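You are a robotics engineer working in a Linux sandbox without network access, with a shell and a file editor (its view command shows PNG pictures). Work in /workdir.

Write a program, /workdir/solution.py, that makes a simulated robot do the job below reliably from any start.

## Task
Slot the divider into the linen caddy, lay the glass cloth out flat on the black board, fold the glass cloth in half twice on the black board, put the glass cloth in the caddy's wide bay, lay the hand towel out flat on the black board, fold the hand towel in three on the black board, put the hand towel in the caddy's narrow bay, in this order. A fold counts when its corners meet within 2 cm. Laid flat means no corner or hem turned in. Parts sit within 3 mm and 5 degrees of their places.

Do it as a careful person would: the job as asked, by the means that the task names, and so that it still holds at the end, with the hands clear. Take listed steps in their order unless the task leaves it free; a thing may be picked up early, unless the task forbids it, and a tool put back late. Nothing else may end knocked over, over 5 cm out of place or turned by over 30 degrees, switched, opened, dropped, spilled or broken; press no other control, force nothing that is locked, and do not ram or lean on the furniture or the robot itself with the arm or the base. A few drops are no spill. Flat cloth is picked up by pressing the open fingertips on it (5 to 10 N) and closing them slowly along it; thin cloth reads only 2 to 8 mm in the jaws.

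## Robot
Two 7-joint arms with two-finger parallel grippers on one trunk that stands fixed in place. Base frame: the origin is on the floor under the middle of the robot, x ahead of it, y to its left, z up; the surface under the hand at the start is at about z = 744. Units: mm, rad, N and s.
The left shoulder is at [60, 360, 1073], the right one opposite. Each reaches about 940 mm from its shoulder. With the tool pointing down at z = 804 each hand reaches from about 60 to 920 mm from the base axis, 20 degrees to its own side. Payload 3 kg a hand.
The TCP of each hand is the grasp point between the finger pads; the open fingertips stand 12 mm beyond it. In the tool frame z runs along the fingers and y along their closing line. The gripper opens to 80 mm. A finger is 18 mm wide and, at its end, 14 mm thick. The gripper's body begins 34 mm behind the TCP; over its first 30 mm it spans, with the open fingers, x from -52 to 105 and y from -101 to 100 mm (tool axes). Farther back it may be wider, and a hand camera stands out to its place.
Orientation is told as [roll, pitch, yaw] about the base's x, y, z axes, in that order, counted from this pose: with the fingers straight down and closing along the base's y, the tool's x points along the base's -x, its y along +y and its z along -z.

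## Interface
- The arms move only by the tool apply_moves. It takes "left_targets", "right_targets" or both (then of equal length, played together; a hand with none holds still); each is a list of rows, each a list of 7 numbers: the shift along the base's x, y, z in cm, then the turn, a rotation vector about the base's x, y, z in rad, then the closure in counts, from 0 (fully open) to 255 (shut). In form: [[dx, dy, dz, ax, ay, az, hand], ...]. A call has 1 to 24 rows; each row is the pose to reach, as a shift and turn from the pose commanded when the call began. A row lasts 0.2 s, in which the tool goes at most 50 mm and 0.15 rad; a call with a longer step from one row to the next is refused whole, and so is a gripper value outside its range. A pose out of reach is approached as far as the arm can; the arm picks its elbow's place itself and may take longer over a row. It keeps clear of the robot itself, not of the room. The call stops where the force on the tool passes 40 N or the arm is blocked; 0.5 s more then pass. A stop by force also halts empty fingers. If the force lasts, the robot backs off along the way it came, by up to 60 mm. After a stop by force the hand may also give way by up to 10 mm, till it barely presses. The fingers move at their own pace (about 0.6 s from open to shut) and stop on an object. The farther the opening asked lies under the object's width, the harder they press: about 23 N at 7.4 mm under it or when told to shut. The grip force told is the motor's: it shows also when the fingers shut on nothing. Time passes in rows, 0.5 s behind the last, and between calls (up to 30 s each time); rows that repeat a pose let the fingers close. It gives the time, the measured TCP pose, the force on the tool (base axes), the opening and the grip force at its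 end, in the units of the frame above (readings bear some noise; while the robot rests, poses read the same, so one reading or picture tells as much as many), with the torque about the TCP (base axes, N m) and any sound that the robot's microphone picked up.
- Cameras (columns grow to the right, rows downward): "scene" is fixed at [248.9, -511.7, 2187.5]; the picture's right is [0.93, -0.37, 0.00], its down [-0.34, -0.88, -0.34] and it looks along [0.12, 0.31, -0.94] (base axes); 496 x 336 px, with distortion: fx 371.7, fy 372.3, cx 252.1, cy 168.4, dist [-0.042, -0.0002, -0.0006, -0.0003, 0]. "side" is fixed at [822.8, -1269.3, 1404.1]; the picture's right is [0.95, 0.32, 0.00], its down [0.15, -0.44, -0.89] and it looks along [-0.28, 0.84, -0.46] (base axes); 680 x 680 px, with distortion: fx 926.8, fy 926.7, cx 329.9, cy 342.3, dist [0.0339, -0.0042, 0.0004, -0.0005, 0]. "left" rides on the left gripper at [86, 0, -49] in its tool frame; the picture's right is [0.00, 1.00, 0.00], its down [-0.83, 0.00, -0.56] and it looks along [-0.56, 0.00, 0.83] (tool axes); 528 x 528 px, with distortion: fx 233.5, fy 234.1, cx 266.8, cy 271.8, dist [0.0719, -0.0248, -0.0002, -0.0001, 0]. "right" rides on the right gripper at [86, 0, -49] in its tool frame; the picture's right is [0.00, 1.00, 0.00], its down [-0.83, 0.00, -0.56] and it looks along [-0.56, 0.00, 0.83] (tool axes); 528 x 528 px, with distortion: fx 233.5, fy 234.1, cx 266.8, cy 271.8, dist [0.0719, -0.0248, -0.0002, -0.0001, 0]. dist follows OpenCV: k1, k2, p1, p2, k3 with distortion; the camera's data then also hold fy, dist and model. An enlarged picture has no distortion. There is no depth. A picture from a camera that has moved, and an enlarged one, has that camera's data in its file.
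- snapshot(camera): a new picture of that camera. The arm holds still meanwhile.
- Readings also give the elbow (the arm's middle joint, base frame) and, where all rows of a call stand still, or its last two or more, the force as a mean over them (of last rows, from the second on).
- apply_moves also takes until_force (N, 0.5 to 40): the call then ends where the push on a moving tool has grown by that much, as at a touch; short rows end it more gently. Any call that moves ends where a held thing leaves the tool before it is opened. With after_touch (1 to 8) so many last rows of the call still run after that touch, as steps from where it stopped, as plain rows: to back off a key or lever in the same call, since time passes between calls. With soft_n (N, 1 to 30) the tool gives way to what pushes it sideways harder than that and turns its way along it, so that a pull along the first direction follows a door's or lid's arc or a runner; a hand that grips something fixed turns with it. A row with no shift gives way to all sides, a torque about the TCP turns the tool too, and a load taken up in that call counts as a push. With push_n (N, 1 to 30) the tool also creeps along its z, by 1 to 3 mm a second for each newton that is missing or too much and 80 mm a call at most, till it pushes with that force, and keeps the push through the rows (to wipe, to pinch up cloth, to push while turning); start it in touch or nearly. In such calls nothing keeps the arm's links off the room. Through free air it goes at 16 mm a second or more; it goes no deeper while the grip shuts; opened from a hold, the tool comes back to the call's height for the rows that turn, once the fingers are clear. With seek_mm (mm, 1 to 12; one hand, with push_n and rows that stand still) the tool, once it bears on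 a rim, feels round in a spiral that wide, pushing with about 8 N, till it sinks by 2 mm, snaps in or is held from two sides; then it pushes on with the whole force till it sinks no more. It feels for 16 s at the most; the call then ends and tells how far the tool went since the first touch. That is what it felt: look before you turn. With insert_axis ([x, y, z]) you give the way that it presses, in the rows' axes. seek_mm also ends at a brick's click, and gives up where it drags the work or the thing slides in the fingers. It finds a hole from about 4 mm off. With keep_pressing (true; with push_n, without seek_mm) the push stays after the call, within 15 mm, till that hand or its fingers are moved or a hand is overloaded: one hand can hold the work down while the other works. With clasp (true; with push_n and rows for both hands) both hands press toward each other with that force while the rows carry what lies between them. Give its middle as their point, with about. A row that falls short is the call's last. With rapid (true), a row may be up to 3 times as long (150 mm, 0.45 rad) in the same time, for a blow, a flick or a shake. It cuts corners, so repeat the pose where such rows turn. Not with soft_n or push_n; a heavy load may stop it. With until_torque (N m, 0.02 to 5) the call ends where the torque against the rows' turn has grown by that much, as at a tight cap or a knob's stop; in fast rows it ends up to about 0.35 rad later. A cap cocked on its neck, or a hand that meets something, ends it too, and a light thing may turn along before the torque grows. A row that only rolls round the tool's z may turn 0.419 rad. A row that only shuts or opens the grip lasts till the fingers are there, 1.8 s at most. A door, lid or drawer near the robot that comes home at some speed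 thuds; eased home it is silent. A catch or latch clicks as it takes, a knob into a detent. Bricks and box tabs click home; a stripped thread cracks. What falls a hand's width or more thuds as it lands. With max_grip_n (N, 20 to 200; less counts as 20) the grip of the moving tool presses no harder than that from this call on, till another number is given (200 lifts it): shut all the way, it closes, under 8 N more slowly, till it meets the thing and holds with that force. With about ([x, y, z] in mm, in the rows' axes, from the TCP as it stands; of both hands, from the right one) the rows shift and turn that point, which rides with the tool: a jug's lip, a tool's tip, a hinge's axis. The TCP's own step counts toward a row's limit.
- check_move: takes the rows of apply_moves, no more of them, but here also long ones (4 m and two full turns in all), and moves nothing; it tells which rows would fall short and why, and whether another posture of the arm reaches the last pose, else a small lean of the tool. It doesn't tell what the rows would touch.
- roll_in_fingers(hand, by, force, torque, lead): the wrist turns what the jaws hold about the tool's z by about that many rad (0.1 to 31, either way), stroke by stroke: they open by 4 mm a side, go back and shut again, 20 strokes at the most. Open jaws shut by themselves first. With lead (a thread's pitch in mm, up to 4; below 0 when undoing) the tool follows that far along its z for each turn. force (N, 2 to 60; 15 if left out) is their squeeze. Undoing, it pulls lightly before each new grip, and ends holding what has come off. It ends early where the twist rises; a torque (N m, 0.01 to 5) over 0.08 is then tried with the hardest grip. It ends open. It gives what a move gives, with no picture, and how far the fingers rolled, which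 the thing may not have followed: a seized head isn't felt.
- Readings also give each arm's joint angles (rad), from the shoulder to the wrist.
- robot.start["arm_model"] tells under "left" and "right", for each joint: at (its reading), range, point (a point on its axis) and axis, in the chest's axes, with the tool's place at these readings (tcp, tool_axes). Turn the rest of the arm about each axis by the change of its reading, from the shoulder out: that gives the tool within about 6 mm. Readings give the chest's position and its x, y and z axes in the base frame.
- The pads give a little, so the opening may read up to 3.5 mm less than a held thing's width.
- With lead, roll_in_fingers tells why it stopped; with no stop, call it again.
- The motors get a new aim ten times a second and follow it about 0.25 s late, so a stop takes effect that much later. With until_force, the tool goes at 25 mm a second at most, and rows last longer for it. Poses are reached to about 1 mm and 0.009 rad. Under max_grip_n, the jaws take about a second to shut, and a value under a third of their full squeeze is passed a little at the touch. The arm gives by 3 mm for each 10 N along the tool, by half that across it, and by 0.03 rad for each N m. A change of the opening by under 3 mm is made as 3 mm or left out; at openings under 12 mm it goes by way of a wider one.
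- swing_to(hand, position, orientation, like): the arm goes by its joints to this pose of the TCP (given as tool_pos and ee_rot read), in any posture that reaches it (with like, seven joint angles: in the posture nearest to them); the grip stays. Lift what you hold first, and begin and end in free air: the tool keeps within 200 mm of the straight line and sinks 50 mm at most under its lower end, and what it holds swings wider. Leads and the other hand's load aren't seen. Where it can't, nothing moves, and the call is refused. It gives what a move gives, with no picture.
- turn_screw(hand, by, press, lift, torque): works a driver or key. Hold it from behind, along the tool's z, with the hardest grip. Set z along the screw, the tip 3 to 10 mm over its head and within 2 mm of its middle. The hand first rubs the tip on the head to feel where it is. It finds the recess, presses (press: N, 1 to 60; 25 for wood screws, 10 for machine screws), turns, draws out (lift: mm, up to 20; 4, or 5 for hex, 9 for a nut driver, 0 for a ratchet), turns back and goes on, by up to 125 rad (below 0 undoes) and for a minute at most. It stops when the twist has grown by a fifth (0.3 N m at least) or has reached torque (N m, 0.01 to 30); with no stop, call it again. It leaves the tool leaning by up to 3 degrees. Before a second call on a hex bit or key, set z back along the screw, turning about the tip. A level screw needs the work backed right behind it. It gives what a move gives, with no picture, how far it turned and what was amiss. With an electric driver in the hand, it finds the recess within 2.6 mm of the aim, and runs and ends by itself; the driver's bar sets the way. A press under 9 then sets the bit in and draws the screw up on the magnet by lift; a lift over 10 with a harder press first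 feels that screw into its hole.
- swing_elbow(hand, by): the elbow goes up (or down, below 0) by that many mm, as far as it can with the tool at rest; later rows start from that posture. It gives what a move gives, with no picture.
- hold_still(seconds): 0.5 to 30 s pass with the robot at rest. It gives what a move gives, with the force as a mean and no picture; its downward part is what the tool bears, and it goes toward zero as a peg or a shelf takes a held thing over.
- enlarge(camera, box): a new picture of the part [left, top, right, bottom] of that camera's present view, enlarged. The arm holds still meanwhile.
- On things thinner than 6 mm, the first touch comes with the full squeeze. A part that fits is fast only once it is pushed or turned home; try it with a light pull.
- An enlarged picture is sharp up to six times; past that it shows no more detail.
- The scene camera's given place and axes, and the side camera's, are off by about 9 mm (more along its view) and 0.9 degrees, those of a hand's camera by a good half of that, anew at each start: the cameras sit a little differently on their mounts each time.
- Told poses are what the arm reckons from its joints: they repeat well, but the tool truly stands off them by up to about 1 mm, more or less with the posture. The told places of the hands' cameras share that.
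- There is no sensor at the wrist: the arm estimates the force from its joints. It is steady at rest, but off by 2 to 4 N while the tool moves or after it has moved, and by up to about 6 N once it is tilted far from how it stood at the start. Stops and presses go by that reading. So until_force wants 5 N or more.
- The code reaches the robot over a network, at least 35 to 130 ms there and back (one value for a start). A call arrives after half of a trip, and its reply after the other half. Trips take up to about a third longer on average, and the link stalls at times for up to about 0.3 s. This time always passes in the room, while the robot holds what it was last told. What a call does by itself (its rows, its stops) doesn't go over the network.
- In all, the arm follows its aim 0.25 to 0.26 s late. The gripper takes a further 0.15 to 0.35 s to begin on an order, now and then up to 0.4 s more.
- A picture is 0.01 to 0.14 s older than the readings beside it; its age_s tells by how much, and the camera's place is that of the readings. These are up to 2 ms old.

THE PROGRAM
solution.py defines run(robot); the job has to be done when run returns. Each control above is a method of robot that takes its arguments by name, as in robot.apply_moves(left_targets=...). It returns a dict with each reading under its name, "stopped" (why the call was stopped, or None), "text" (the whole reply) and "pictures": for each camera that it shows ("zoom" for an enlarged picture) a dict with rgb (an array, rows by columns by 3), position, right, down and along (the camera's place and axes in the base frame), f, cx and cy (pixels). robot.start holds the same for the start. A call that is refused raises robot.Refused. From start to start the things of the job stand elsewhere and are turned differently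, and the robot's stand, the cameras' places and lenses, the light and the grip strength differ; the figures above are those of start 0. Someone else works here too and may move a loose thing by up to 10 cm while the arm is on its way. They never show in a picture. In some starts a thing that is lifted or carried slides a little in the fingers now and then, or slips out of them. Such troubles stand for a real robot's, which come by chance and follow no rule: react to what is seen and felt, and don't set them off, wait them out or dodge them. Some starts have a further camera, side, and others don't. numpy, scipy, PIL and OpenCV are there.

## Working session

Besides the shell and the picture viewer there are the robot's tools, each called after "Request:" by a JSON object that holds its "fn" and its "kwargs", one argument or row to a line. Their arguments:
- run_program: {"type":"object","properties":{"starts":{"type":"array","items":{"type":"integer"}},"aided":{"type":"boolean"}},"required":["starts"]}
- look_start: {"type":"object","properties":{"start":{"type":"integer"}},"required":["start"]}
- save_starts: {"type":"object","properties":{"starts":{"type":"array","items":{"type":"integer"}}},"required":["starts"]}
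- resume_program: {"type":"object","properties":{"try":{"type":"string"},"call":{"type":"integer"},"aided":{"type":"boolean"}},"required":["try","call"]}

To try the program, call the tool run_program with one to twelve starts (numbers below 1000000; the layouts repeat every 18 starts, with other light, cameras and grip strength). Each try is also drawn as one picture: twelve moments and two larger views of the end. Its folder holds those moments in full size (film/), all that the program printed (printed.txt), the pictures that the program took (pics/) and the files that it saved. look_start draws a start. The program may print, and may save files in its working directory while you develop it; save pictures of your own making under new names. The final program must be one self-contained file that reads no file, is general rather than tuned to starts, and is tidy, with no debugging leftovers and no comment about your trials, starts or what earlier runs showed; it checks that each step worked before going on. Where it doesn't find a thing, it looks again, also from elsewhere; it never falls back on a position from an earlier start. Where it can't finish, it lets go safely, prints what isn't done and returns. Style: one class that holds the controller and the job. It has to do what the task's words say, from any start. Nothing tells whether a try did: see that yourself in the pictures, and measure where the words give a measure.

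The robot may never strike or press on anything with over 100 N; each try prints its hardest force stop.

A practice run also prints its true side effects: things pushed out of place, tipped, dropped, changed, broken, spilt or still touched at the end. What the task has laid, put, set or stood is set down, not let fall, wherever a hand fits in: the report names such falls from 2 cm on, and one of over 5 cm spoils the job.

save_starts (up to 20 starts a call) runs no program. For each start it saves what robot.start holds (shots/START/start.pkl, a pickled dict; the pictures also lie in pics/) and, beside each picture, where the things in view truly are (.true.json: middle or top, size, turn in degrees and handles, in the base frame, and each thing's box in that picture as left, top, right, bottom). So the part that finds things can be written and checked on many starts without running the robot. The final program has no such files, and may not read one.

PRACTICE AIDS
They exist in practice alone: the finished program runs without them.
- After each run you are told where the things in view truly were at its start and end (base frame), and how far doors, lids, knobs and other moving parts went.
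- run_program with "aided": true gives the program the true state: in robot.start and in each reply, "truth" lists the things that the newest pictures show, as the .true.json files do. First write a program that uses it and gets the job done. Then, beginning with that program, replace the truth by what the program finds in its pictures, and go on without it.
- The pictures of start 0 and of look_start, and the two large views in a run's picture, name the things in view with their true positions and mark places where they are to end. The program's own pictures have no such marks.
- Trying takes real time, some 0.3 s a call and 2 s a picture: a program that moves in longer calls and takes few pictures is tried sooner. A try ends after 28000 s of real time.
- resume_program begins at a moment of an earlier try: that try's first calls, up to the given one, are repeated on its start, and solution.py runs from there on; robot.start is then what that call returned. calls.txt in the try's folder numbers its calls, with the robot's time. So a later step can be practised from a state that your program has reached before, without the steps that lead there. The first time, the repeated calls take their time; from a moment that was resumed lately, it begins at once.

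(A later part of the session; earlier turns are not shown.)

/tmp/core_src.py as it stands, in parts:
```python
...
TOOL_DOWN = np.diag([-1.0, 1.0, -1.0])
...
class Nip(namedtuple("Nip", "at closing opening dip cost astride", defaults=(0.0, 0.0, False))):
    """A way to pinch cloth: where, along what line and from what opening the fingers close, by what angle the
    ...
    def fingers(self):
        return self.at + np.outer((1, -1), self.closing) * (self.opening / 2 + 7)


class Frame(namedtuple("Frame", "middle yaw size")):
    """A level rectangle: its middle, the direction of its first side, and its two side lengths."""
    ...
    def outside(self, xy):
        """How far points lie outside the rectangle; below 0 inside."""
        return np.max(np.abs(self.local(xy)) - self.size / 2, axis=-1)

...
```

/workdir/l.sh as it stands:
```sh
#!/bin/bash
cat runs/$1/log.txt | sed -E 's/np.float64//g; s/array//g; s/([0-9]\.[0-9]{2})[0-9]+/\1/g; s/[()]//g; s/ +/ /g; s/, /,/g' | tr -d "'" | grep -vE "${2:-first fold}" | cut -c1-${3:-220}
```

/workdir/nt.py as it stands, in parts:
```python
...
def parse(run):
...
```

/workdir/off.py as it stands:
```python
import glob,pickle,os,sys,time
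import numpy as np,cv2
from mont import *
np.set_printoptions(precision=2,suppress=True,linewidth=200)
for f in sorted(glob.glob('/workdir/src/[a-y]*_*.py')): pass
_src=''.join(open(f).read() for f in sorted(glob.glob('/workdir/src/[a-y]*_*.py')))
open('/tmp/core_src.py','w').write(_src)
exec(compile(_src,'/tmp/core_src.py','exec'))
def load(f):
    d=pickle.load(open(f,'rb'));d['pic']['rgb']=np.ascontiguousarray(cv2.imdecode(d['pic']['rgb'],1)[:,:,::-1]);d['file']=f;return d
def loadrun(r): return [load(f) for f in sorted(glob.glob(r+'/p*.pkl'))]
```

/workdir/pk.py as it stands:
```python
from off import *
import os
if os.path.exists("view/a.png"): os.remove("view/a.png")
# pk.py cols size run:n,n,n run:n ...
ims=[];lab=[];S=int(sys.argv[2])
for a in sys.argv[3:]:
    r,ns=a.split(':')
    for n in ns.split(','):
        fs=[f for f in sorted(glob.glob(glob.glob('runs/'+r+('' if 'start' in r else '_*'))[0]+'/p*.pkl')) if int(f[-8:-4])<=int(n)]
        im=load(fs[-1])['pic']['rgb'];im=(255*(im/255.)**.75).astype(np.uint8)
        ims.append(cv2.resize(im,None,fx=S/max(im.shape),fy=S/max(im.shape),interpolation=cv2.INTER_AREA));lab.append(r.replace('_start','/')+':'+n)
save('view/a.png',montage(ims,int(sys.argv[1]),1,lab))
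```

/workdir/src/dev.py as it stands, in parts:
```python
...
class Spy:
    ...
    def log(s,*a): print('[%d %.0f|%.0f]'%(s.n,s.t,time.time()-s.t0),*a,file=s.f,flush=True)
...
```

```bash
cd /workdir; grep -n "def apply" -A16 src/c_motion.py; cat > nz.py <<'E'
from nt import *
for run in sorted(glob.glob('runs/'+sys.argv[1])):
    T=parse(run);B=Frame(*load(sorted(glob.glob(run+'/p*.pkl'))[-1])['extra']['board']);R={}
    for f in sorted(glob.glob(run+'/d*_pair.pkl')):
        d=pickle.load(open(f,'rb'));n=d['n'];name=d['truth']['name'];ks=[m for m in range(n+1,n+7) if m in T and 'push_n' in T[m]['head']]
        if not ks or ks[0]+2 not in T: continue
        k=ks[0]
        for h,t in d['nips'].items():
            nip=Nip(*t);o=B.outside(nip.fingers())
            if np.abs(o).min()<10 or o.prod()<0: continue
            z=T[k][h+'_tool_pos'][2]-12*np.cos(np.hypot(*T[k][h+'_ee_rot'][:2]))-(744 if o[0]<0 else 740);op=T[k][h+'_width']>25
            R.setdefault((h[0],'a' if nip.astride else ('e' if nip.dip>0 else 'r')+'co'[int(op)]),[]).append('%.1f/%.0f%s'%(z,T[k][h+'_force'][2]-T[k-1][h+'_force'][2],'*'*int(T[k+1+op][h+'_width']<.4)))
    print(run[5:])
    for k in sorted(R): print('  ',*k,*R[k][:9])
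E
python3 nz.py '081_start[34]*'
```

```text
132:    def apply(self, rows, **options):
133-        """Play rows of (TCP, tool axes, opening) for one hand or both."""
134-        for hand, poses in rows.items():
135-            axes = self.axes(hand)
136-            origin = self.tcp(hand) + self.sunk[hand] * axes[:, 2]
137-            options[hand + "_targets"] = [
138-                [*((at - origin) / 10).tolist(), *turn_between(axes, aim).tolist(), int(round(255 * (1 - gap / 80)))]
139-                for at, aim, gap in poses]
140-        self.state = self.robot.apply_moves(**options)
141-        for hand, poses in rows.items():
142-            self.opening[hand] = poses[-1][2]
143-            self.sunk[hand] = 0.0 if self.state["stopped"] else GIVE * options.get("push_n", 0.0)
144-        return self.state["stopped"]
145-
146-    def leg(self, hand, start, end, count):
147-        """Rows that lead from one pose to the next."""
148-        rest = start.lean - self.lean_for(hand, start.at) if end.lean is None else None
081_start36
   l a 7.7/2 0.2/12
   l ec 3.2/7* 1.9/7 2.0/8 2.9/6
   l eo 1.8/7* 1.3/7
   r a 1.0/4 0.3/7
   r ec 2.2/8 1.7/6* 3.2/8
   r eo 1.5/6
081_start37
   l a 6.0/6
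   l ec 1.9/7 1.5/7 3.0/7 1.9/7 1.6/8* 1.7/6 11.5/-1 1.6/9 1.8/8
   l rc 2.9/7
   r ec 4.6/9 3.5/9 2.1/10 2.7/7 2.4/9 5.5/6 3.3/8
   r eo 1.8/9
   r rc 2.2/9
081_start39
   l ec 2.7/5 3.3/7
   l eo 1.1/8* 0.8/8 3.8/6
   l ro 4.3/7
   r a 0.8/7 0.7/5 0.5/6 2.6/7
   r ec 2.3/7 2.0/6* 2.1/8 2.6/8 2.0/11 9.4/11 3.5/7
   r eo 1.5/8
081_start40
   l a 0.2/10 2.5/-0
   l ec 1.9/8 2.8/5 2.4/6 2.0/6 1.8/6
   l eo 2.4/5 2.1/7 1.9/5 2.4/3
   l rc 1.9/6 2.4/7
   r a 1.6/0 0.1/8
   r ec 1.9/6 2.5/6 2.5/8 2.5/7
   r eo 3.6/-0* 1.1/7
   r rc 1.9/5 1.7/6 2.4/8 2.6/6 2.2/7
081_start41
   l a 2.9/-1 2.5/0 7.9/0
   l ec 1.3/6* 1.5/5* 1.4/6 1.2/6
   l rc 2.5/3* 2.3/7 2.3/4
   l ro 2.2/0
   r a 1.7/6
   r ec 4.2/6* 4.1/7 3.2/8 2.5/7
   r eo 1.3/9
   r rc 4.7/6 3.7/8 3.5/6 3.8/6 2.8/8
   r ro 3.3/7
081_start42
   l a 0.5/6
   l ec 5.3/11 2.0/9 7.1/8 2.1/4 1.9/10 5.1/5
   l eo 2.1/6*
   l rc 6.2/8 2.3/5
   r a 1.1/1 0.2/1
   r ec 1.9/5 2.9/7 2.7/4* 2.3/8 1.7/6 3.5/7
   r eo 1.3/3 3.7/7
   r rc 2.3/6
081_start44
   l ec 2.2/6 2.5/5 3.0/8 2.8/4 1.8/7 2.3/1 1.9/6
   l eo 1.6/8 3.3/0
   l rc 2.2/6 2.0/7 2.2/8
   r a 5.3/7 0.3/11
   r ec 2.0/7 1.8/8 1.6/20 3.2/4 3.1/1 2.2/6 3.3/11 2.9/6
   r eo 2.2/3
   r rc 1.7/20 2.3/1 1.8/7
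   r ro 2.1/2
081_start46
   l a 2.9/1 6.0/1 4.7/0
   l ec 6.3/7 2.3/-1*
   l eo 4.0/1*
   l rc 2.9/5 2.5/8 2.9/5 2.8/7
   r ec 2.1/1* 2.0/6* 2.2/5* 2.1/6
   r eo 4.4/1* 2.1/1* 3.7/0* 1.5/8 2.6/0*
   r rc 2.0/6
081_start47
```

```bash
cd /workdir; cat > nf.py <<'E'
from nt import *
for run in sorted(glob.glob('runs/'+sys.argv[1])):
    T=parse(run);txt=open(run+'/log.txt').read();st={int(a) for a in re.findall(r'\[(\d+) \S+\] STOPPED[^\n]*limit',txt)}
    for f in sorted(glob.glob(run+'/d*_pair.pkl')):
        d=pickle.load(open(f,'rb'));n=d['n'];ks=[m for m in range(n+1,n+7) if m in T and 'push_n' in T[m]['head']]
        if not ks or ks[0]+2 not in T: continue
        k=ks[0];stop=[m-k for m in(k,k+1,k+2) if m in st];bias=max(T[k-1][h+'_force'][2] for h in d['nips'])
        if eval(sys.argv[2]):
          o=[]
          for h,t in d['nips'].items():
            nip=Nip(*t);ax=lambda m:Rotation.from_euler('xyz',T[m][h+'_ee_rot']).as_matrix()@TOOL_DOWN
            o.append('%s %s z%.1f>%.1f f%.0f>%.0f dip%.3f:%.3f w%.0f,%.1f,%.1f'%(h[0],'a' if nip.astride else 'e' if nip.dip>0 else 'r',T[k-1][h+'_tool_pos'][2]-756,T[k][h+'_tool_pos'][2]-756,T[k-1][h+'_force'][2],T[k][h+'_force'][2],nip.dip,ax(k-1)[:2,2]@nip.closing,*[T[m][h+'_width'] for m in(k,k+1,k+2)]))
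          print(run[5:],k,stop,' | '.join(o))
E
python3 nf.py '081*' 'stop'; echo;  python3 nf.py '081*' 'bias>3.5' | head -24; grep -h -m3 "STOPPED.*limit" runs/081_start40/log.txt runs/082_start36/log.txt | cut -c1-400
```

```text
081_start36 84 [1] l a z7.1>-3.8 f-1>11 dip0.000:-0.000 w80,37.8,2.3 | r e z10.4>1.5 f1>7 dip0.015:0.012 w40,1.7,1.7
081_start36 112 [1] l e z9.7>1.3 f-0>7 dip0.015:0.016 w40,1.9,1.9 | r a z9.0>0.3 f-0>7 dip0.000:-0.001 w64,59.5,1.9
081_start39 73 [1] l e z9.9>0.8 f-0>8 dip0.015:0.016 w40,1.6,1.6 | r a z8.6>0.7 f1>6 dip0.000:0.005 w70,2.6,2.6
081_start39 123 [1] l a z11.2>-0.4 f0>8 dip0.000:0.002 w80,71.4,2.8 | r a z10.9>0.5 f1>7 dip0.000:0.000 w72,2.8,2.8
081_start39 141 [1] l e z12.0>3.5 f1>8 dip0.015:0.011 w40,1.8,1.8 | r a z10.1>2.0 f0>9 dip0.000:0.000 w50,23.6,2.4
081_start40 104 [1] l a z7.7>-3.8 f-0>10 dip0.000:-0.002 w64,31.2,2.4 | r e z10.5>3.6 f2>1 dip0.015:0.020 w40,0.0,0.0
081_start40 266 [1] l e z2.9>1.9 f2>8 dip0.015:0.016 w40,2.4,2.4 | r a z3.4>0.1 f0>8 dip0.000:0.002 w80,77.0,3.4
081_start40 283 [1] l e z6.2>2.4 f3>5 dip0.015:0.017 w39,2.2,2.2 | r a z6.1>0.4 f-0>7 dip0.000:-0.002 w80,23.8,0.0
081_start41 153 [1] l r z5.6>-1.8 f2>2 dip0.000:-0.003 w54,7.4,7.4 | r a z9.1>1.5 f0>6 dip0.000:0.002 w76,2.9,2.9
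081_start42 116 [1] l a z8.3>0.4 f-1>9 dip0.000:0.000 w70,46.2,3.1 | r e z11.7>3.3 f0>7 dip0.015:0.015 w40,1.9,1.9
081_start44 214 [0] l e z2.0>-0.7 f2>2 dip0.015:0.019 w40,2.2,2.2 | r r z6.1>2.1 f-1>1 dip0.000:-0.002 w34,2.2,2.2
081_start44 270 [0] l e z2.0>-1.7 f2>3 dip0.015:0.009 w2,2.2,2.2 | r r z5.9>2.3 f-1>0 dip0.000:0.007 w2,2.2,2.2
081_start50 59 [1] l a z10.9>-0.4 f1>8 dip0.000:-0.002 w80,27.4,2.0 | r e z10.7>2.6 f-0>7 dip0.015:0.016 w40,1.7,1.7
081_start50 203 [0] l r z1.5>-0.7 f0>2 dip0.000:0.002 w3,2.6,2.6 | r e z6.3>2.3 f-0>-0 dip0.015:0.012 w2,1.7,1.7
081_start50 241 [0] l r z2.1>-2.5 f0>-0 dip0.000:0.000 w3,3.3,3.3 | r r z6.4>2.5 f-2>2 dip0.000:-0.002 w44,0.0,0.0
081_start51 61 [1] l r z4.9>2.2 f2>8 dip0.000:0.003 w54,2.0,2.0 | r a z9.2>0.4 f1>6 dip0.000:0.003 w79,73.8,2.3
081_start52 126 [1] l e z11.0>3.1 f2>2 dip0.015:0.012 w40,0.0,0.0 | r a z11.7>0.3 f1>10 dip0.000:-0.002 w74,3.6,3.2

081_start37 187 [] l e z9.6>10.5 f8>8 dip0.015:0.015 w8,6.9,6.4 | r e z4.8>5.1 f2>8 dip0.015:0.015 w2,1.6,1.6
081_start52 62 [] l a z13.5>7.2 f5>4 dip0.000:0.005 w63,2.8,2.8 | r a z11.3>0.7 f2>6 dip0.000:0.000 w80,3.6,3.6
[105 180|535] STOPPED stopped in row 2 (left hand): the force on the tool passed its limit at 40 N (the readings are from after the stop); the commanded pose is now the measured one
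[267 483|1639] STOPPED stopped in row 2 (right hand): the force on the tool passed its limit at 40 N (the readings are from after the stop); the commanded pose is now the measured one
[284 518|1731] STOPPED stopped in row 2 (right hand): the force on the tool passed its limit at 40 N (the readings are from after the stop); the commanded pose is now the measured one
[74 137|383] STOPPED stopped in row 5 (left hand): the force on the tool passed its limit at 40 N (the readings are from after the stop); the commanded pose is now the measured one
[101 174|463] STOPPED stopped in row 5 (left hand): the force on the tool passed its limit at 40 N (the readings are from after the stop); the commanded pose is now the measured one
```

```bash
cd /workdir; ./l.sh 081_start47 caddy 170 | head -70; python3 - <<'E'
from nt import *
T=parse('runs/081_start37');last=None
for n in sorted(T):
    if 'hand towel' in T[n]:
        c=T[n]['hand towel']
        if last is None or np.abs(c-last).max()>8: print(n,T[n]['head'][:150],c.astype(int).tolist());last=c
E
```

```text
[16 22|43] calibrated Framemiddle=[ 625.5,-271.7],yaw=0.00,size=[520.8,440.2] 0.18 {left: [0.9,1.1,1. ],dtype=float32,right: [0.9,1. ,1.1],dtype=float32,scene: [1.,1.,1.]
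[20 30|58] divider Framemiddle=[ 747.9,-716.2],yaw=1.87,size=[277.1,9.3]
[20 30|58] stands Framemiddle=[ 748.4,-719.2],yaw=1.87,size=[288.,12.] [[3,0],[16,19]]
[22 33|62] close look [0. 0.2] [[0,0],[8,8]]
[24 37|68] gripped 11.9 30.0 [-0.7 1.2 -0.6]
[25 38|71] STOPPED stopped in row 3 right hand: the held thing left the tool; the commanded pose is now the measured one
[29 42|80] divider Framemiddle=[ 740.2,-707.3],yaw=1.72,size=[250.3,41.3]
[31 46|86] STOPPED stopped in row 8 right hand: the force on the tool passed its limit at 50 N the readings are from after the stop; the commanded pose is now the measure
[36 52|97] divider Framemiddle=[ 739.9,-708.4],yaw=1.72,size=[251.2,41.7]
[38 56|103] STOPPED stopped in row 9 right hand: the force on the tool passed its limit at 56 N the readings are from after the stop; the commanded pose is now the measur
[43 62|115] divider Framemiddle=[ 739.6,-708.7],yaw=1.72,size=[251.2,41.5]
[45 66|120] STOPPED stopped in row 9 right hand: the force on the tool passed its limit at 54 N the readings are from after the stop; the commanded pose is now the measur
[50 73|134] divider Framemiddle=[ 739.6,-708.1],yaw=1.73,size=[250.3,41.6]
[52 78|140] STOPPED stopped in row 9 right hand: the force on the tool passed its limit at 45 N the readings are from after the stop; the commanded pose is now the measur
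[57 85|152] divider Framemiddle=[ 740.1,-706.7],yaw=1.73,size=[250.5,41.5]
[59 89|157] STOPPED stopped in row 9 right hand: the force on the tool passed its limit at 50 N the readings are from after the stop; the commanded pose is now the measur
[64 96|170] divider Framemiddle=[ 740. ,-707.9],yaw=1.73,size=[250.5,41.9]
[66 100|176] STOPPED stopped in row 9 right hand: the force on the tool passed its limit at 44 N the readings are from after the stop; the commanded pose is now the measu
[71 106|188] divider Framemiddle=[ 740.1,-707.4],yaw=1.73,size=[250.2,41.7]
[73 111|194] STOPPED stopped in row 9 right hand: the force on the tool passed its limit at 59 N the readings are from after the stop; the commanded pose is now the measu
[78 116|205] divider Framemiddle=[ 740.2,-707.2],yaw=1.73,size=[250.2,42.1]
[80 121|210] STOPPED stopped in row 9 right hand: the force on the tool passed its limit at 56 N the readings are from after the stop; the commanded pose is now the measu
[85 127|222] divider Framemiddle=[ 740.5,-708.6],yaw=1.73,size=[251.3,42.1]
[87 131|226] STOPPED stopped in row 9 right hand: the force on the tool passed its limit at 55 N the readings are from after the stop; the commanded pose is now the measu
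[92 137|239] divider Framemiddle=[ 740.2,-708.4],yaw=1.73,size=[250.4,42.1]
[94 142|245] STOPPED stopped in row 8 right hand: the force on the tool passed its limit at 50 N the readings are from after the stop; the commanded pose is now the measu
[99 149|257] divider Framemiddle=[ 740.1,-708.1],yaw=1.73,size=[251. ,42.1]
[101 153|261] STOPPED stopped in row 8 right hand: the force on the tool passed its limit at 55 N the readings are from after the stop; the commanded pose is now the meas
[106 160|273] divider Framemiddle=[ 739.8,-708.5],yaw=1.73,size=[250.8,42.2]
[108 164|278] STOPPED stopped in row 9 right hand: the force on the tool passed its limit at 64 N the readings are from after the stop; the commanded pose is now the meas
[113 171|291] divider Framemiddle=[ 739.8,-708.3],yaw=1.73,size=[250.5,42.2]
[115 175|296] STOPPED stopped in row 7 right hand: the force on the tool passed its limit at 40 N the readings are from after the stop; the commanded pose is now the meas
[119 180|305] END
1 # 1 apply_moves {'rapid': True, 'left_targets': (6, [-20.65, 34.14, 3.22, 0.0, 0.0, 0.0, 0.0]), 'right_targets': (6, [-20.29, -48.18, 6.69, -0.0, 0.0, [[829, 296, 743], [851, 204, 771], [877, 267, 758], [822, 449, 749]]
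65 65 apply_moves {'left_targets': (18, [41.28, -4.1, -29.37, -0.0, -0.0, -0.0, 255.0]), 'right_targets': (18, [41.24, -4.2, -29.34, -0.0, -0.0, -0.0, 25 [[832, 296, 743], [858, 195, 756], [894, 276, 758], [816, 454, 749]]
66 66 apply_moves {'left_targets': (1, [1.0, -0.1, -1.0, -0.0, 0.0, 0.0, 255.0]), 'right_targets': (1, [1.0, -0.1, -1.0, 0.0, -0.0, -0.0, 255.0])}  [[835, 296, 743], [869, 197, 757], [901, 281, 757], [815, 455, 749]]
67 67 apply_moves {'left_targets': (1, [0.0, 0.0, 0.0, 0.0, 0.0, 0.0, 64.0]), 'right_targets': (1, [0.0, 0.0, 0.0, 0.0, 0.0, 0.0, 64.0])}  [[836, 297, 743], [888, 198, 747], [900, 281, 757], [816, 462, 749]]
77 77 apply_moves {'left_targets': (3, [0.0, -0.0, 0.26, 0.0, 0.0, 0.0, 255.0]), 'right_targets': (3, [-0.0, 0.0, -0.0, 0.0, 0.0, 0.0, 255.0])}  [[837, 297, 743], [909, 197, 747], [905, 283, 756], [810, 463, 749]]
79 79 apply_moves {'left_targets': (19, [-52.49, -12.18, 39.83, -0.0, -0.01, 1.03, 255.0]), 'right_targets': (19, [-30.39, -24.69, 40.17, 0.01, 0.01, 1.0 [[244, 164, 1005], [308, 144, 1080], [205, 194, 1075], [232, 90, 883]]
80 80 apply_moves {'left_targets': (23, [53.25, 0.06, -41.17, -0.04, -0.11, 0.0, 255.0]), 'right_targets': (23, [53.23, 0.02, -41.11, 0.02, -0.08, 0.0, 2 [[686, 203, 743], [761, 140, 747], [738, 236, 763], [555, 84, 761]]
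81 81 apply_moves {'left_targets': (1, [1.0, 0.0, -1.0, 0.0, -0.0, 0.0, 255.0]), 'right_targets': (1, [1.0, 0.0, -1.0, -0.0, 0.0, 0.0, 255.0])}  [[697, 203, 743], [771, 141, 747], [750, 237, 763], [564, 88, 759]]
82 82 apply_moves {'left_targets': (1, [0.0, 0.0, 0.0, 0.0, 0.0, 0.0, 64.0]), 'right_targets': (1, [0.0, 0.0, 0.0, 0.0, 0.0, 0.0, 64.0])}  [[697, 203, 743], [754, 141, 747], [750, 237, 764], [558, 89, 757]]
93 93 apply_moves {'left_targets': (20, [3.18, 48.31, 27.88, 0.16, 0.09, -1.87, 255.0]), 'right_targets': (20, [-51.19, 18.47, 28.0, -0.01, 0.01, -1.87,  [[694, 204, 743], [748, 108, 747], [743, 201, 767], [543, 62, 749]]
94 94 apply_moves {'left_targets': (18, [37.25, -17.93, -29.3, -0.02, -0.12, -0.0, 255.0]), 'right_targets': (18, [37.44, -18.16, -29.39, -0.0, 0.0, 0.0, [[725, 211, 757], [759, 101, 747], [754, 197, 754], [567, 45, 747]]
95 95 apply_moves {'left_targets': (2, [1.04, -0.51, -0.41, -0.01, -0.04, -0.0, 255.0]), 'right_targets': (2, [1.08, -0.52, -0.4, 0.0, -0.0, 0.0, 255.0]) [[735, 207, 757], [769, 97, 747], [764, 193, 754], [577, 40, 747]]
96 96 apply_moves {'left_targets': (1, [0.0, 0.0, 0.0, 0.0, 0.0, 0.0, 194.0]), 'right_targets': (1, [0.0, 0.0, 0.0, 0.0, 0.0, 0.0, 194.0])}  [[723, 217, 745], [770, 98, 747], [765, 194, 753], [576, 41, 747]]
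107 107 apply_moves {'left_targets': (12, [-15.1, 7.38, 28.43, 0.0, 0.01, -0.01, 255.0]), 'right_targets': (12, [-15.46, 7.67, 27.99, -0.0, 0.01, -0.0, 25 [[725, 219, 745], [771, 97, 747], [764, 194, 755], [569, 50, 748]]
131 131 apply_moves {'left_targets': (23, [53.1, 0.16, -41.11, -0.03, -0.11, -0.0, 255.0]), 'right_targets': (23, [53.15, 0.06, -41.12, 0.02, -0.08, 0.0,  [[734, 218, 745], [780, 95, 746], [773, 193, 754], [581, 45, 748]]
132 132 apply_moves {'left_targets': (2, [1.1, 0.03, -0.42, -0.02, -0.08, 0.0, 255.0]), 'right_targets': (2, [1.16, -0.01, -0.4, 0.01, -0.04, 0.0, 255.0]) [[747, 218, 745], [791, 95, 746], [786, 193, 754], [592, 47, 747]]
134 134 apply_moves {'left_targets': (2, [1.96, 0.09, -1.13, -0.04, -0.12, 0.0, 194.0]), 'right_targets': (2, [1.99, 0.02, -0.86, 0.03, -0.11, -0.0, 194.0 [[766, 216, 744], [806, 92, 746], [806, 189, 754], [606, 52, 747]]
147 147 apply_moves {'left_targets': (23, [53.23, 0.12, -41.31, -0.03, -0.11, -0.0, 255.0]), 'right_targets': (23, [53.32, 0.04, -41.21, 0.01, -0.04, 0.0, [[778, 218, 745], [815, 92, 746], [817, 192, 754], [621, 51, 747]]
148 148 apply_moves {'left_targets': (2, [1.11, 0.03, -0.42, -0.03, -0.08, -0.0, 255.0]), 'right_targets': (2, [1.15, -0.01, -0.4, 0.01, -0.04, 0.0, 255.0 [[790, 217, 745], [827, 91, 745], [828, 192, 754], [633, 52, 748]]
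150 150 apply_moves {'left_targets': (2, [1.98, 0.06, -1.15, -0.04, -0.11, 0.0, 194.0]), 'right_targets': (2, [1.95, -0.06, -0.84, 0.02, -0.11, 0.0, 194.0 [[808, 218, 745], [843, 91, 745], [846, 191, 754], [646, 60, 747]]
164 164 apply_moves {'left_targets': (1, [1.11, 0.03, -0.42, -0.03, -0.08, -0.0, 255.0]), 'right_targets': (1, [1.11, -0.03, -0.41, 0.02, -0.07, 0.0, 255. [[823, 218, 745], [859, 92, 746], [861, 191, 755], [666, 57, 748]]
166 166 apply_moves {'left_targets': (2, [1.97, -0.04, -0.91, -0.03, -0.11, 0.0, 194.0]), 'right_targets': (2, [1.97, -0.06, -0.85, 0.02, -0.12, -0.0, 194 [[843, 217, 745], [878, 91, 746], [878, 190, 754], [680, 61, 747]]
187 187 apply_moves {'push_n': 7.5, 'left_targets': (6, [0.0, 0.0, 0.0, 0.0, 0.0, 0.0, 255.0]), 'right_targets': (6, [0.0, 0.0, 0.0, 0.0, 0.0, 0.0, 255.0] [[841, 205, 747], [881, 98, 745], [880, 169, 764], [683, 64, 748]]
188 188 apply_moves {'left_targets': (1, [-0.09, 0.02, 3.21, -0.0, 0.0, 0.0, 255.0]), 'right_targets': (1, [-0.05, -0.01, 3.22, -0.0, -0.0, 0.0, 255.0])}  [[836, 205, 747], [878, 97, 747], [882, 164, 753], [683, 67, 747]]
189 189 apply_moves {'left_targets': (21, [-56.77, -0.82, 39.31, 0.09, 0.39, 0.0, 255.0]), 'right_targets': (21, [-56.83, 1.36, 39.94, -0.06, 0.23, 0.01,  [[241, 152, 1081], [339, 159, 984], [295, 141, 1121], [235, 129, 1006]]
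190 190 apply_moves {'left_targets': (23, [52.96, -0.18, -41.32, -0.06, -0.15, -0.0, 255.0]), 'right_targets': (23, [53.04, 0.3, -41.49, 0.01, -0.04, -0.0 [[727, 154, 758], [682, 142, 747], [784, 138, 758], [652, 126, 747]]
191 191 apply_moves {'left_targets': (1, [1.0, 0.0, -1.0, -0.0, 0.0, 0.0, 255.0]), 'right_targets': (1, [1.0, 0.0, -1.0, 0.0, 0.0, -0.0, 255.0])}  [[740, 157, 762], [690, 139, 747], [796, 139, 758], [666, 128, 747]]
193 193 apply_moves {'left_targets': (3, [1.2, 0.0, 11.0, 0.0, 0.0, -0.0, 64.0]), 'right_targets': (3, [1.2, 0.0, 11.0, -0.0, 0.0, 0.0, 64.0])}  [[741, 156, 753], [690, 139, 747], [802, 141, 758], [664, 127, 747]]
204 204 apply_moves {'left_targets': (23, [53.25, 0.1, -41.13, -0.04, -0.11, 0.0, 255.0]), 'right_targets': (23, [53.28, 0.05, -41.19, 0.01, -0.03, 0.0, 2 [[773, 157, 761], [722, 142, 747], [835, 139, 754], [704, 125, 748]]
205 205 apply_moves {'left_targets': (2, [1.11, 0.03, -0.42, -0.03, -0.07, -0.0, 255.0]), 'right_targets': (2, [1.15, -0.01, -0.4, 0.01, -0.04, -0.0, 255. [[786, 156, 761], [735, 142, 747], [847, 138, 753], [717, 125, 748]]
207 207 apply_moves {'left_targets': (2, [1.69, 0.04, -1.54, -0.03, -0.11, 0.0, 194.0]), 'right_targets': (2, [1.9, 0.0, -0.89, 0.03, -0.12, 0.0, 194.0])} [[801, 155, 761], [750, 142, 747], [861, 136, 752], [732, 126, 749]]
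219 219 apply_moves {'left_targets': (13, [-15.59, -2.22, 39.82, -0.0, 0.01, 0.05, 255.0]), 'right_targets': (13, [-13.87, -2.1, 39.72, 0.08, 0.01, 0.06,  [[799, 161, 754], [746, 141, 747], [859, 137, 758], [723, 127, 747]]
220 220 apply_moves {'left_targets': (23, [53.18, 0.07, -41.17, -0.04, -0.11, -0.0, 255.0]), 'right_targets': (23, [53.21, -0.0, -41.1, 0.01, -0.03, -0.0, [[820, 160, 757], [769, 144, 747], [882, 139, 757], [747, 130, 749]]
221 221 apply_moves {'left_targets': (1, [1.11, 0.03, -0.42, -0.02, -0.08, 0.0, 255.0]), 'right_targets': (1, [1.1, -0.02, -0.41, 0.02, -0.08, 0.0, 255.0] [[832, 159, 754], [781, 144, 747], [894, 138, 758], [760, 130, 749]]
223 223 apply_moves {'left_targets': (2, [1.78, 0.16, -1.4, -0.05, -0.15, 0.0, 194.0]), 'right_targets': (2, [2.0, -0.01, -0.88, 0.02, -0.08, -0.0, 194.0] [[857, 160, 753], [808, 146, 747], [919, 138, 758], [786, 132, 750]]
```

```bash
cd /workdir; ls runs/081_start47 | grep -v pkl; ls runs/081_start47/film; cat t8.py | head -30; cat t14.py
```

```text
calls.txt
film
film.png
log.txt
pics
printed.txt
solution.py
texts.txt
00_0s.png
01_8s.png
02_28s.png
03_42s.png
04_59s.png
05_73s.png
06_90s.png
07_102s.png
08_124s.png
09_140s.png
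10_168s.png
11_181s.png
from off import *
class R:
    start=pickle.load(open('shots/0/start.pkl','rb'))
class J(LinenJob):
    out=[]
    def log(s,*a):
        if a[0]=='first fold?':s.out.append('%d/%d:%s,%s,%s'%(a[1],a[2],*['%.1f'%x if x is not None else '-' for x in a[3:]]))
    def dbg(s,*a,**k):pass
def job(c):
    j=J(R());j.board=Frame(np.array(c,float),0.,np.array([520.,440]));j.caddy=Frame(j.board.world((-95,-433)),0.,CADDY_SIZE);j.table=Frame(j.board.world((55,-58)),0.,np.array([690.,1400]));j.slot=23.;return j
BOARDS=[(525,28),(675,-22),(625,-272),(525,-222),(575,-22),(625,28),(575,-322),(525,-72),(525,-372),(625,-222),(525,-272)]
if __name__=='__main__':
  for c in BOARDS:
    j=job(c)
    for cl in(GLASS_CLOTH,HAND_TOWEL):
        t=time.time();j.out=[];pl=j.plan_place(cl.long,cl.short,True);p=j.plan_first_fold(cl,pl.corners())
        print(c,cl.name[0],pl.middle-c,'%.2f'%pl.yaw,*j.out,'%.1fs'%(time.time()-t))
from t8 import *
from multiprocessing import Pool
J.more=1.
def _slide(s,a,b,t):
    s.travel=lambda *a:True
    LinenJob.slide(s,a,b,t)
J.slide=_slide
def f(c):
    j=job(c);out=[]
    for cl in(GLASS_CLOTH,HAND_TOWEL):
        j.heap=Frame(j.board.world((170,380)),0.,np.array([190.,220])) if cl is GLASS_CLOTH else None
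        A=j.plan_place(cl.long,cl.short,True);r=[];t=time.time();S=lambda F:'%s%.2f'%((F.middle-c).astype(int),F.yaw)
        for dx,dy,da in((15,25,-.12),(15,-25,.12),(-15,-25,-.12),(0,0,0)):
            F=Frame(A.middle+(dx,dy),A.yaw+da,A.size);p=j.plan_fold(cl,F.corners(),2);r.append('%.1f'%p.cost if p else '--')
        try:
            r.append(S(p.after));k=np.roll(p.after.corners(),int(cl is GLASS_CLOTH),axis=0);q=j.plan_fold(cl,k,cl.layers)
            r.append('(%.1f)'%q.cost if q else '(-)')
            if 1:
                L=Frame.through(k);g=j.shove(cl,L,2,BETWEEN_HANDS,lambda fr:j.plan_fold(cl,fr.corners(),cl.layers),q.cost-(2 if cl is HAND_TOWEL else .1) if q else np.inf)
                if g: r.append('shove%.1f'%(g.yaw-L.yaw));q=j.plan_fold(cl,g.corners(),cl.layers)
            r.append('2nd %.1f %s gap%d lean%s'%(q.cost,S(q.after),j.arm_gap(q.poses),np.array([np.linalg.norm(x.lean) for x in q.poses.values()])))
            for sg in(-1,1):
                P=q.after.facing(q.after.yaw+sg*np.pi/2);w=j.plan_carry(cl,P);r.append('carry %.1f'%w.cost if w else 'nocarry')
        except Exception as e: r.append(repr(e))
        out.append('%s %s %s %.1fs'%(cl.name[0],S(A),' '.join(r),(time.time()-t)))
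    return '%s\n  %s\n  %s'%(c,*out)
if __name__=='__main__':
    for o in Pool(2).map(f,BOARDS):print(o)
```

```bash
cd /workdir; python3 pk.py 2 600 081_start47:20,29; python3 tx.py 081_start47 29 33 | cut -c1-260; grep -h caddy runs/081_start47/log.txt | sed -n '2p;$p' | cut -c1-200; grep -n "def divider_seen" -A32 src/b1_view.py
```

```text
30 44.2 [('rapid', 'True')] r n3 g0 [733.0, -653.5, 886.7] F[0.6, 1.5, 1.0] w79.9 f0.1 
31 46.4  r n9 g0 [733.0, -655.7, 805.7] F[-1.7, 1.3, 5.1] w79.9 f0.1 STOP
32 47.7  r n2 g0 [733.0, -656.0, 856.3] F[0.8, 1.2, 0.4] w79.9 f0.1 
33 49.6 [('rapid', 'True')] l n5 g0 [352.2, 632.5, 1080.1] F[0.1, 0.7, -0.9] w79.9 f0.0 r n5 g0 [479.8, -703.3, 1064.8] F[-0.2, 0.6, -0.8] w79.9 f0.1 
[27 40|74] caddy Frame(middle=array([ 530.2, -704.4]), yaw=np.float64(0.0003232491587547248), size=array([306., 374.])) [[25, 25], [20, 20]]
[111 168|286] caddy Frame(middle=array([ 534.1, -703.8]), yaw=np.float64(-0.015009257705968256), size=array([306., 374.])) [[25, 25], [20, 20]]
232:def divider_seen(view, table, caddy, z):
233-    """The outline of the long, dark brown thing as it falls on a height; None if the view doesn't show it."""
234-    plan = Plan(view, view.eye, 2.2 * (view.eye[2] - z), z, (view.eye[2] - z) / 200)
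235-    rgb = cv2.GaussianBlur(plan.rgb, (0, 0), 1.0)
236-    rosy = (rgb[..., 0] + 3) * (rgb[..., 2] + 3) > 0.985 * (rgb[..., 1] + 3) ** 2
237-    clear = np.min([caddy.outside(view.eye[:2] + (plan.xy - view.eye[:2]) * (view.eye[2] - level) / (view.eye[2] - z))
238-                    for level in (TABLE_Z, RIM_Z)], axis=0) > 6
239-    brown = (rosy | clear) & (redness(rgb) > 0.065) & (redness(rgb) < 0.42) & plan.seen & (table.outside(plan.xy) < 0)
240-    labels, _ = ndimage.label(closed(opened(closed(brown, 1), 2), 3))
241-    for label in np.argsort(-np.bincount(labels.ravel())[1:])[:4]:
242-        points = plan.xy[labels == label + 1]
243-        frame = Frame(points.mean(axis=0), angle_of(np.linalg.eigh(np.cov(points.T))[1][:, 1]), None)
244-        along, across = frame.local(points).T
245-        size = np.array([np.ptp(along), len(points) * plan.step ** 2 / np.ptp(along)])
246-        if size[0] > 100 and across.std() < 35:
247-            return Frame(frame.world(((along.min() + along.max()) / 2, 0)), frame.yaw, size)
248-    return None
249-
250-
251-def slot_side(view, caddy):
252-    """On which side of the caddy's middle its end walls bear the ribs of the slot."""
253-    def contrast(side):
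254-        local = np.stack(np.meshgrid((caddy.size[0] / 2 - CADDY_WALL - np.array([3, 5, 7])) * [[1], [-1]],
255-                                     side * SLOT_OFFSET + np.arange(-17, 18), indexing="ij"), -1)
256-        return view.colours(caddy.world(local), RIM_Z - 4)[..., 0].std(axis=1).sum()
257-
258-    return max((1, -1), key=contrast)
259-
260-
261-def survey(view):
262-    """Rough places of the table, the board and the caddy in a wide view; None for what isn't seen."""
263-    plan = Plan(view, (600, -200), 1100, BOARD_Z, 5.0)
264-    rgb = cv2.GaussianBlur(plan.rgb, (0, 0), 1.0)
```

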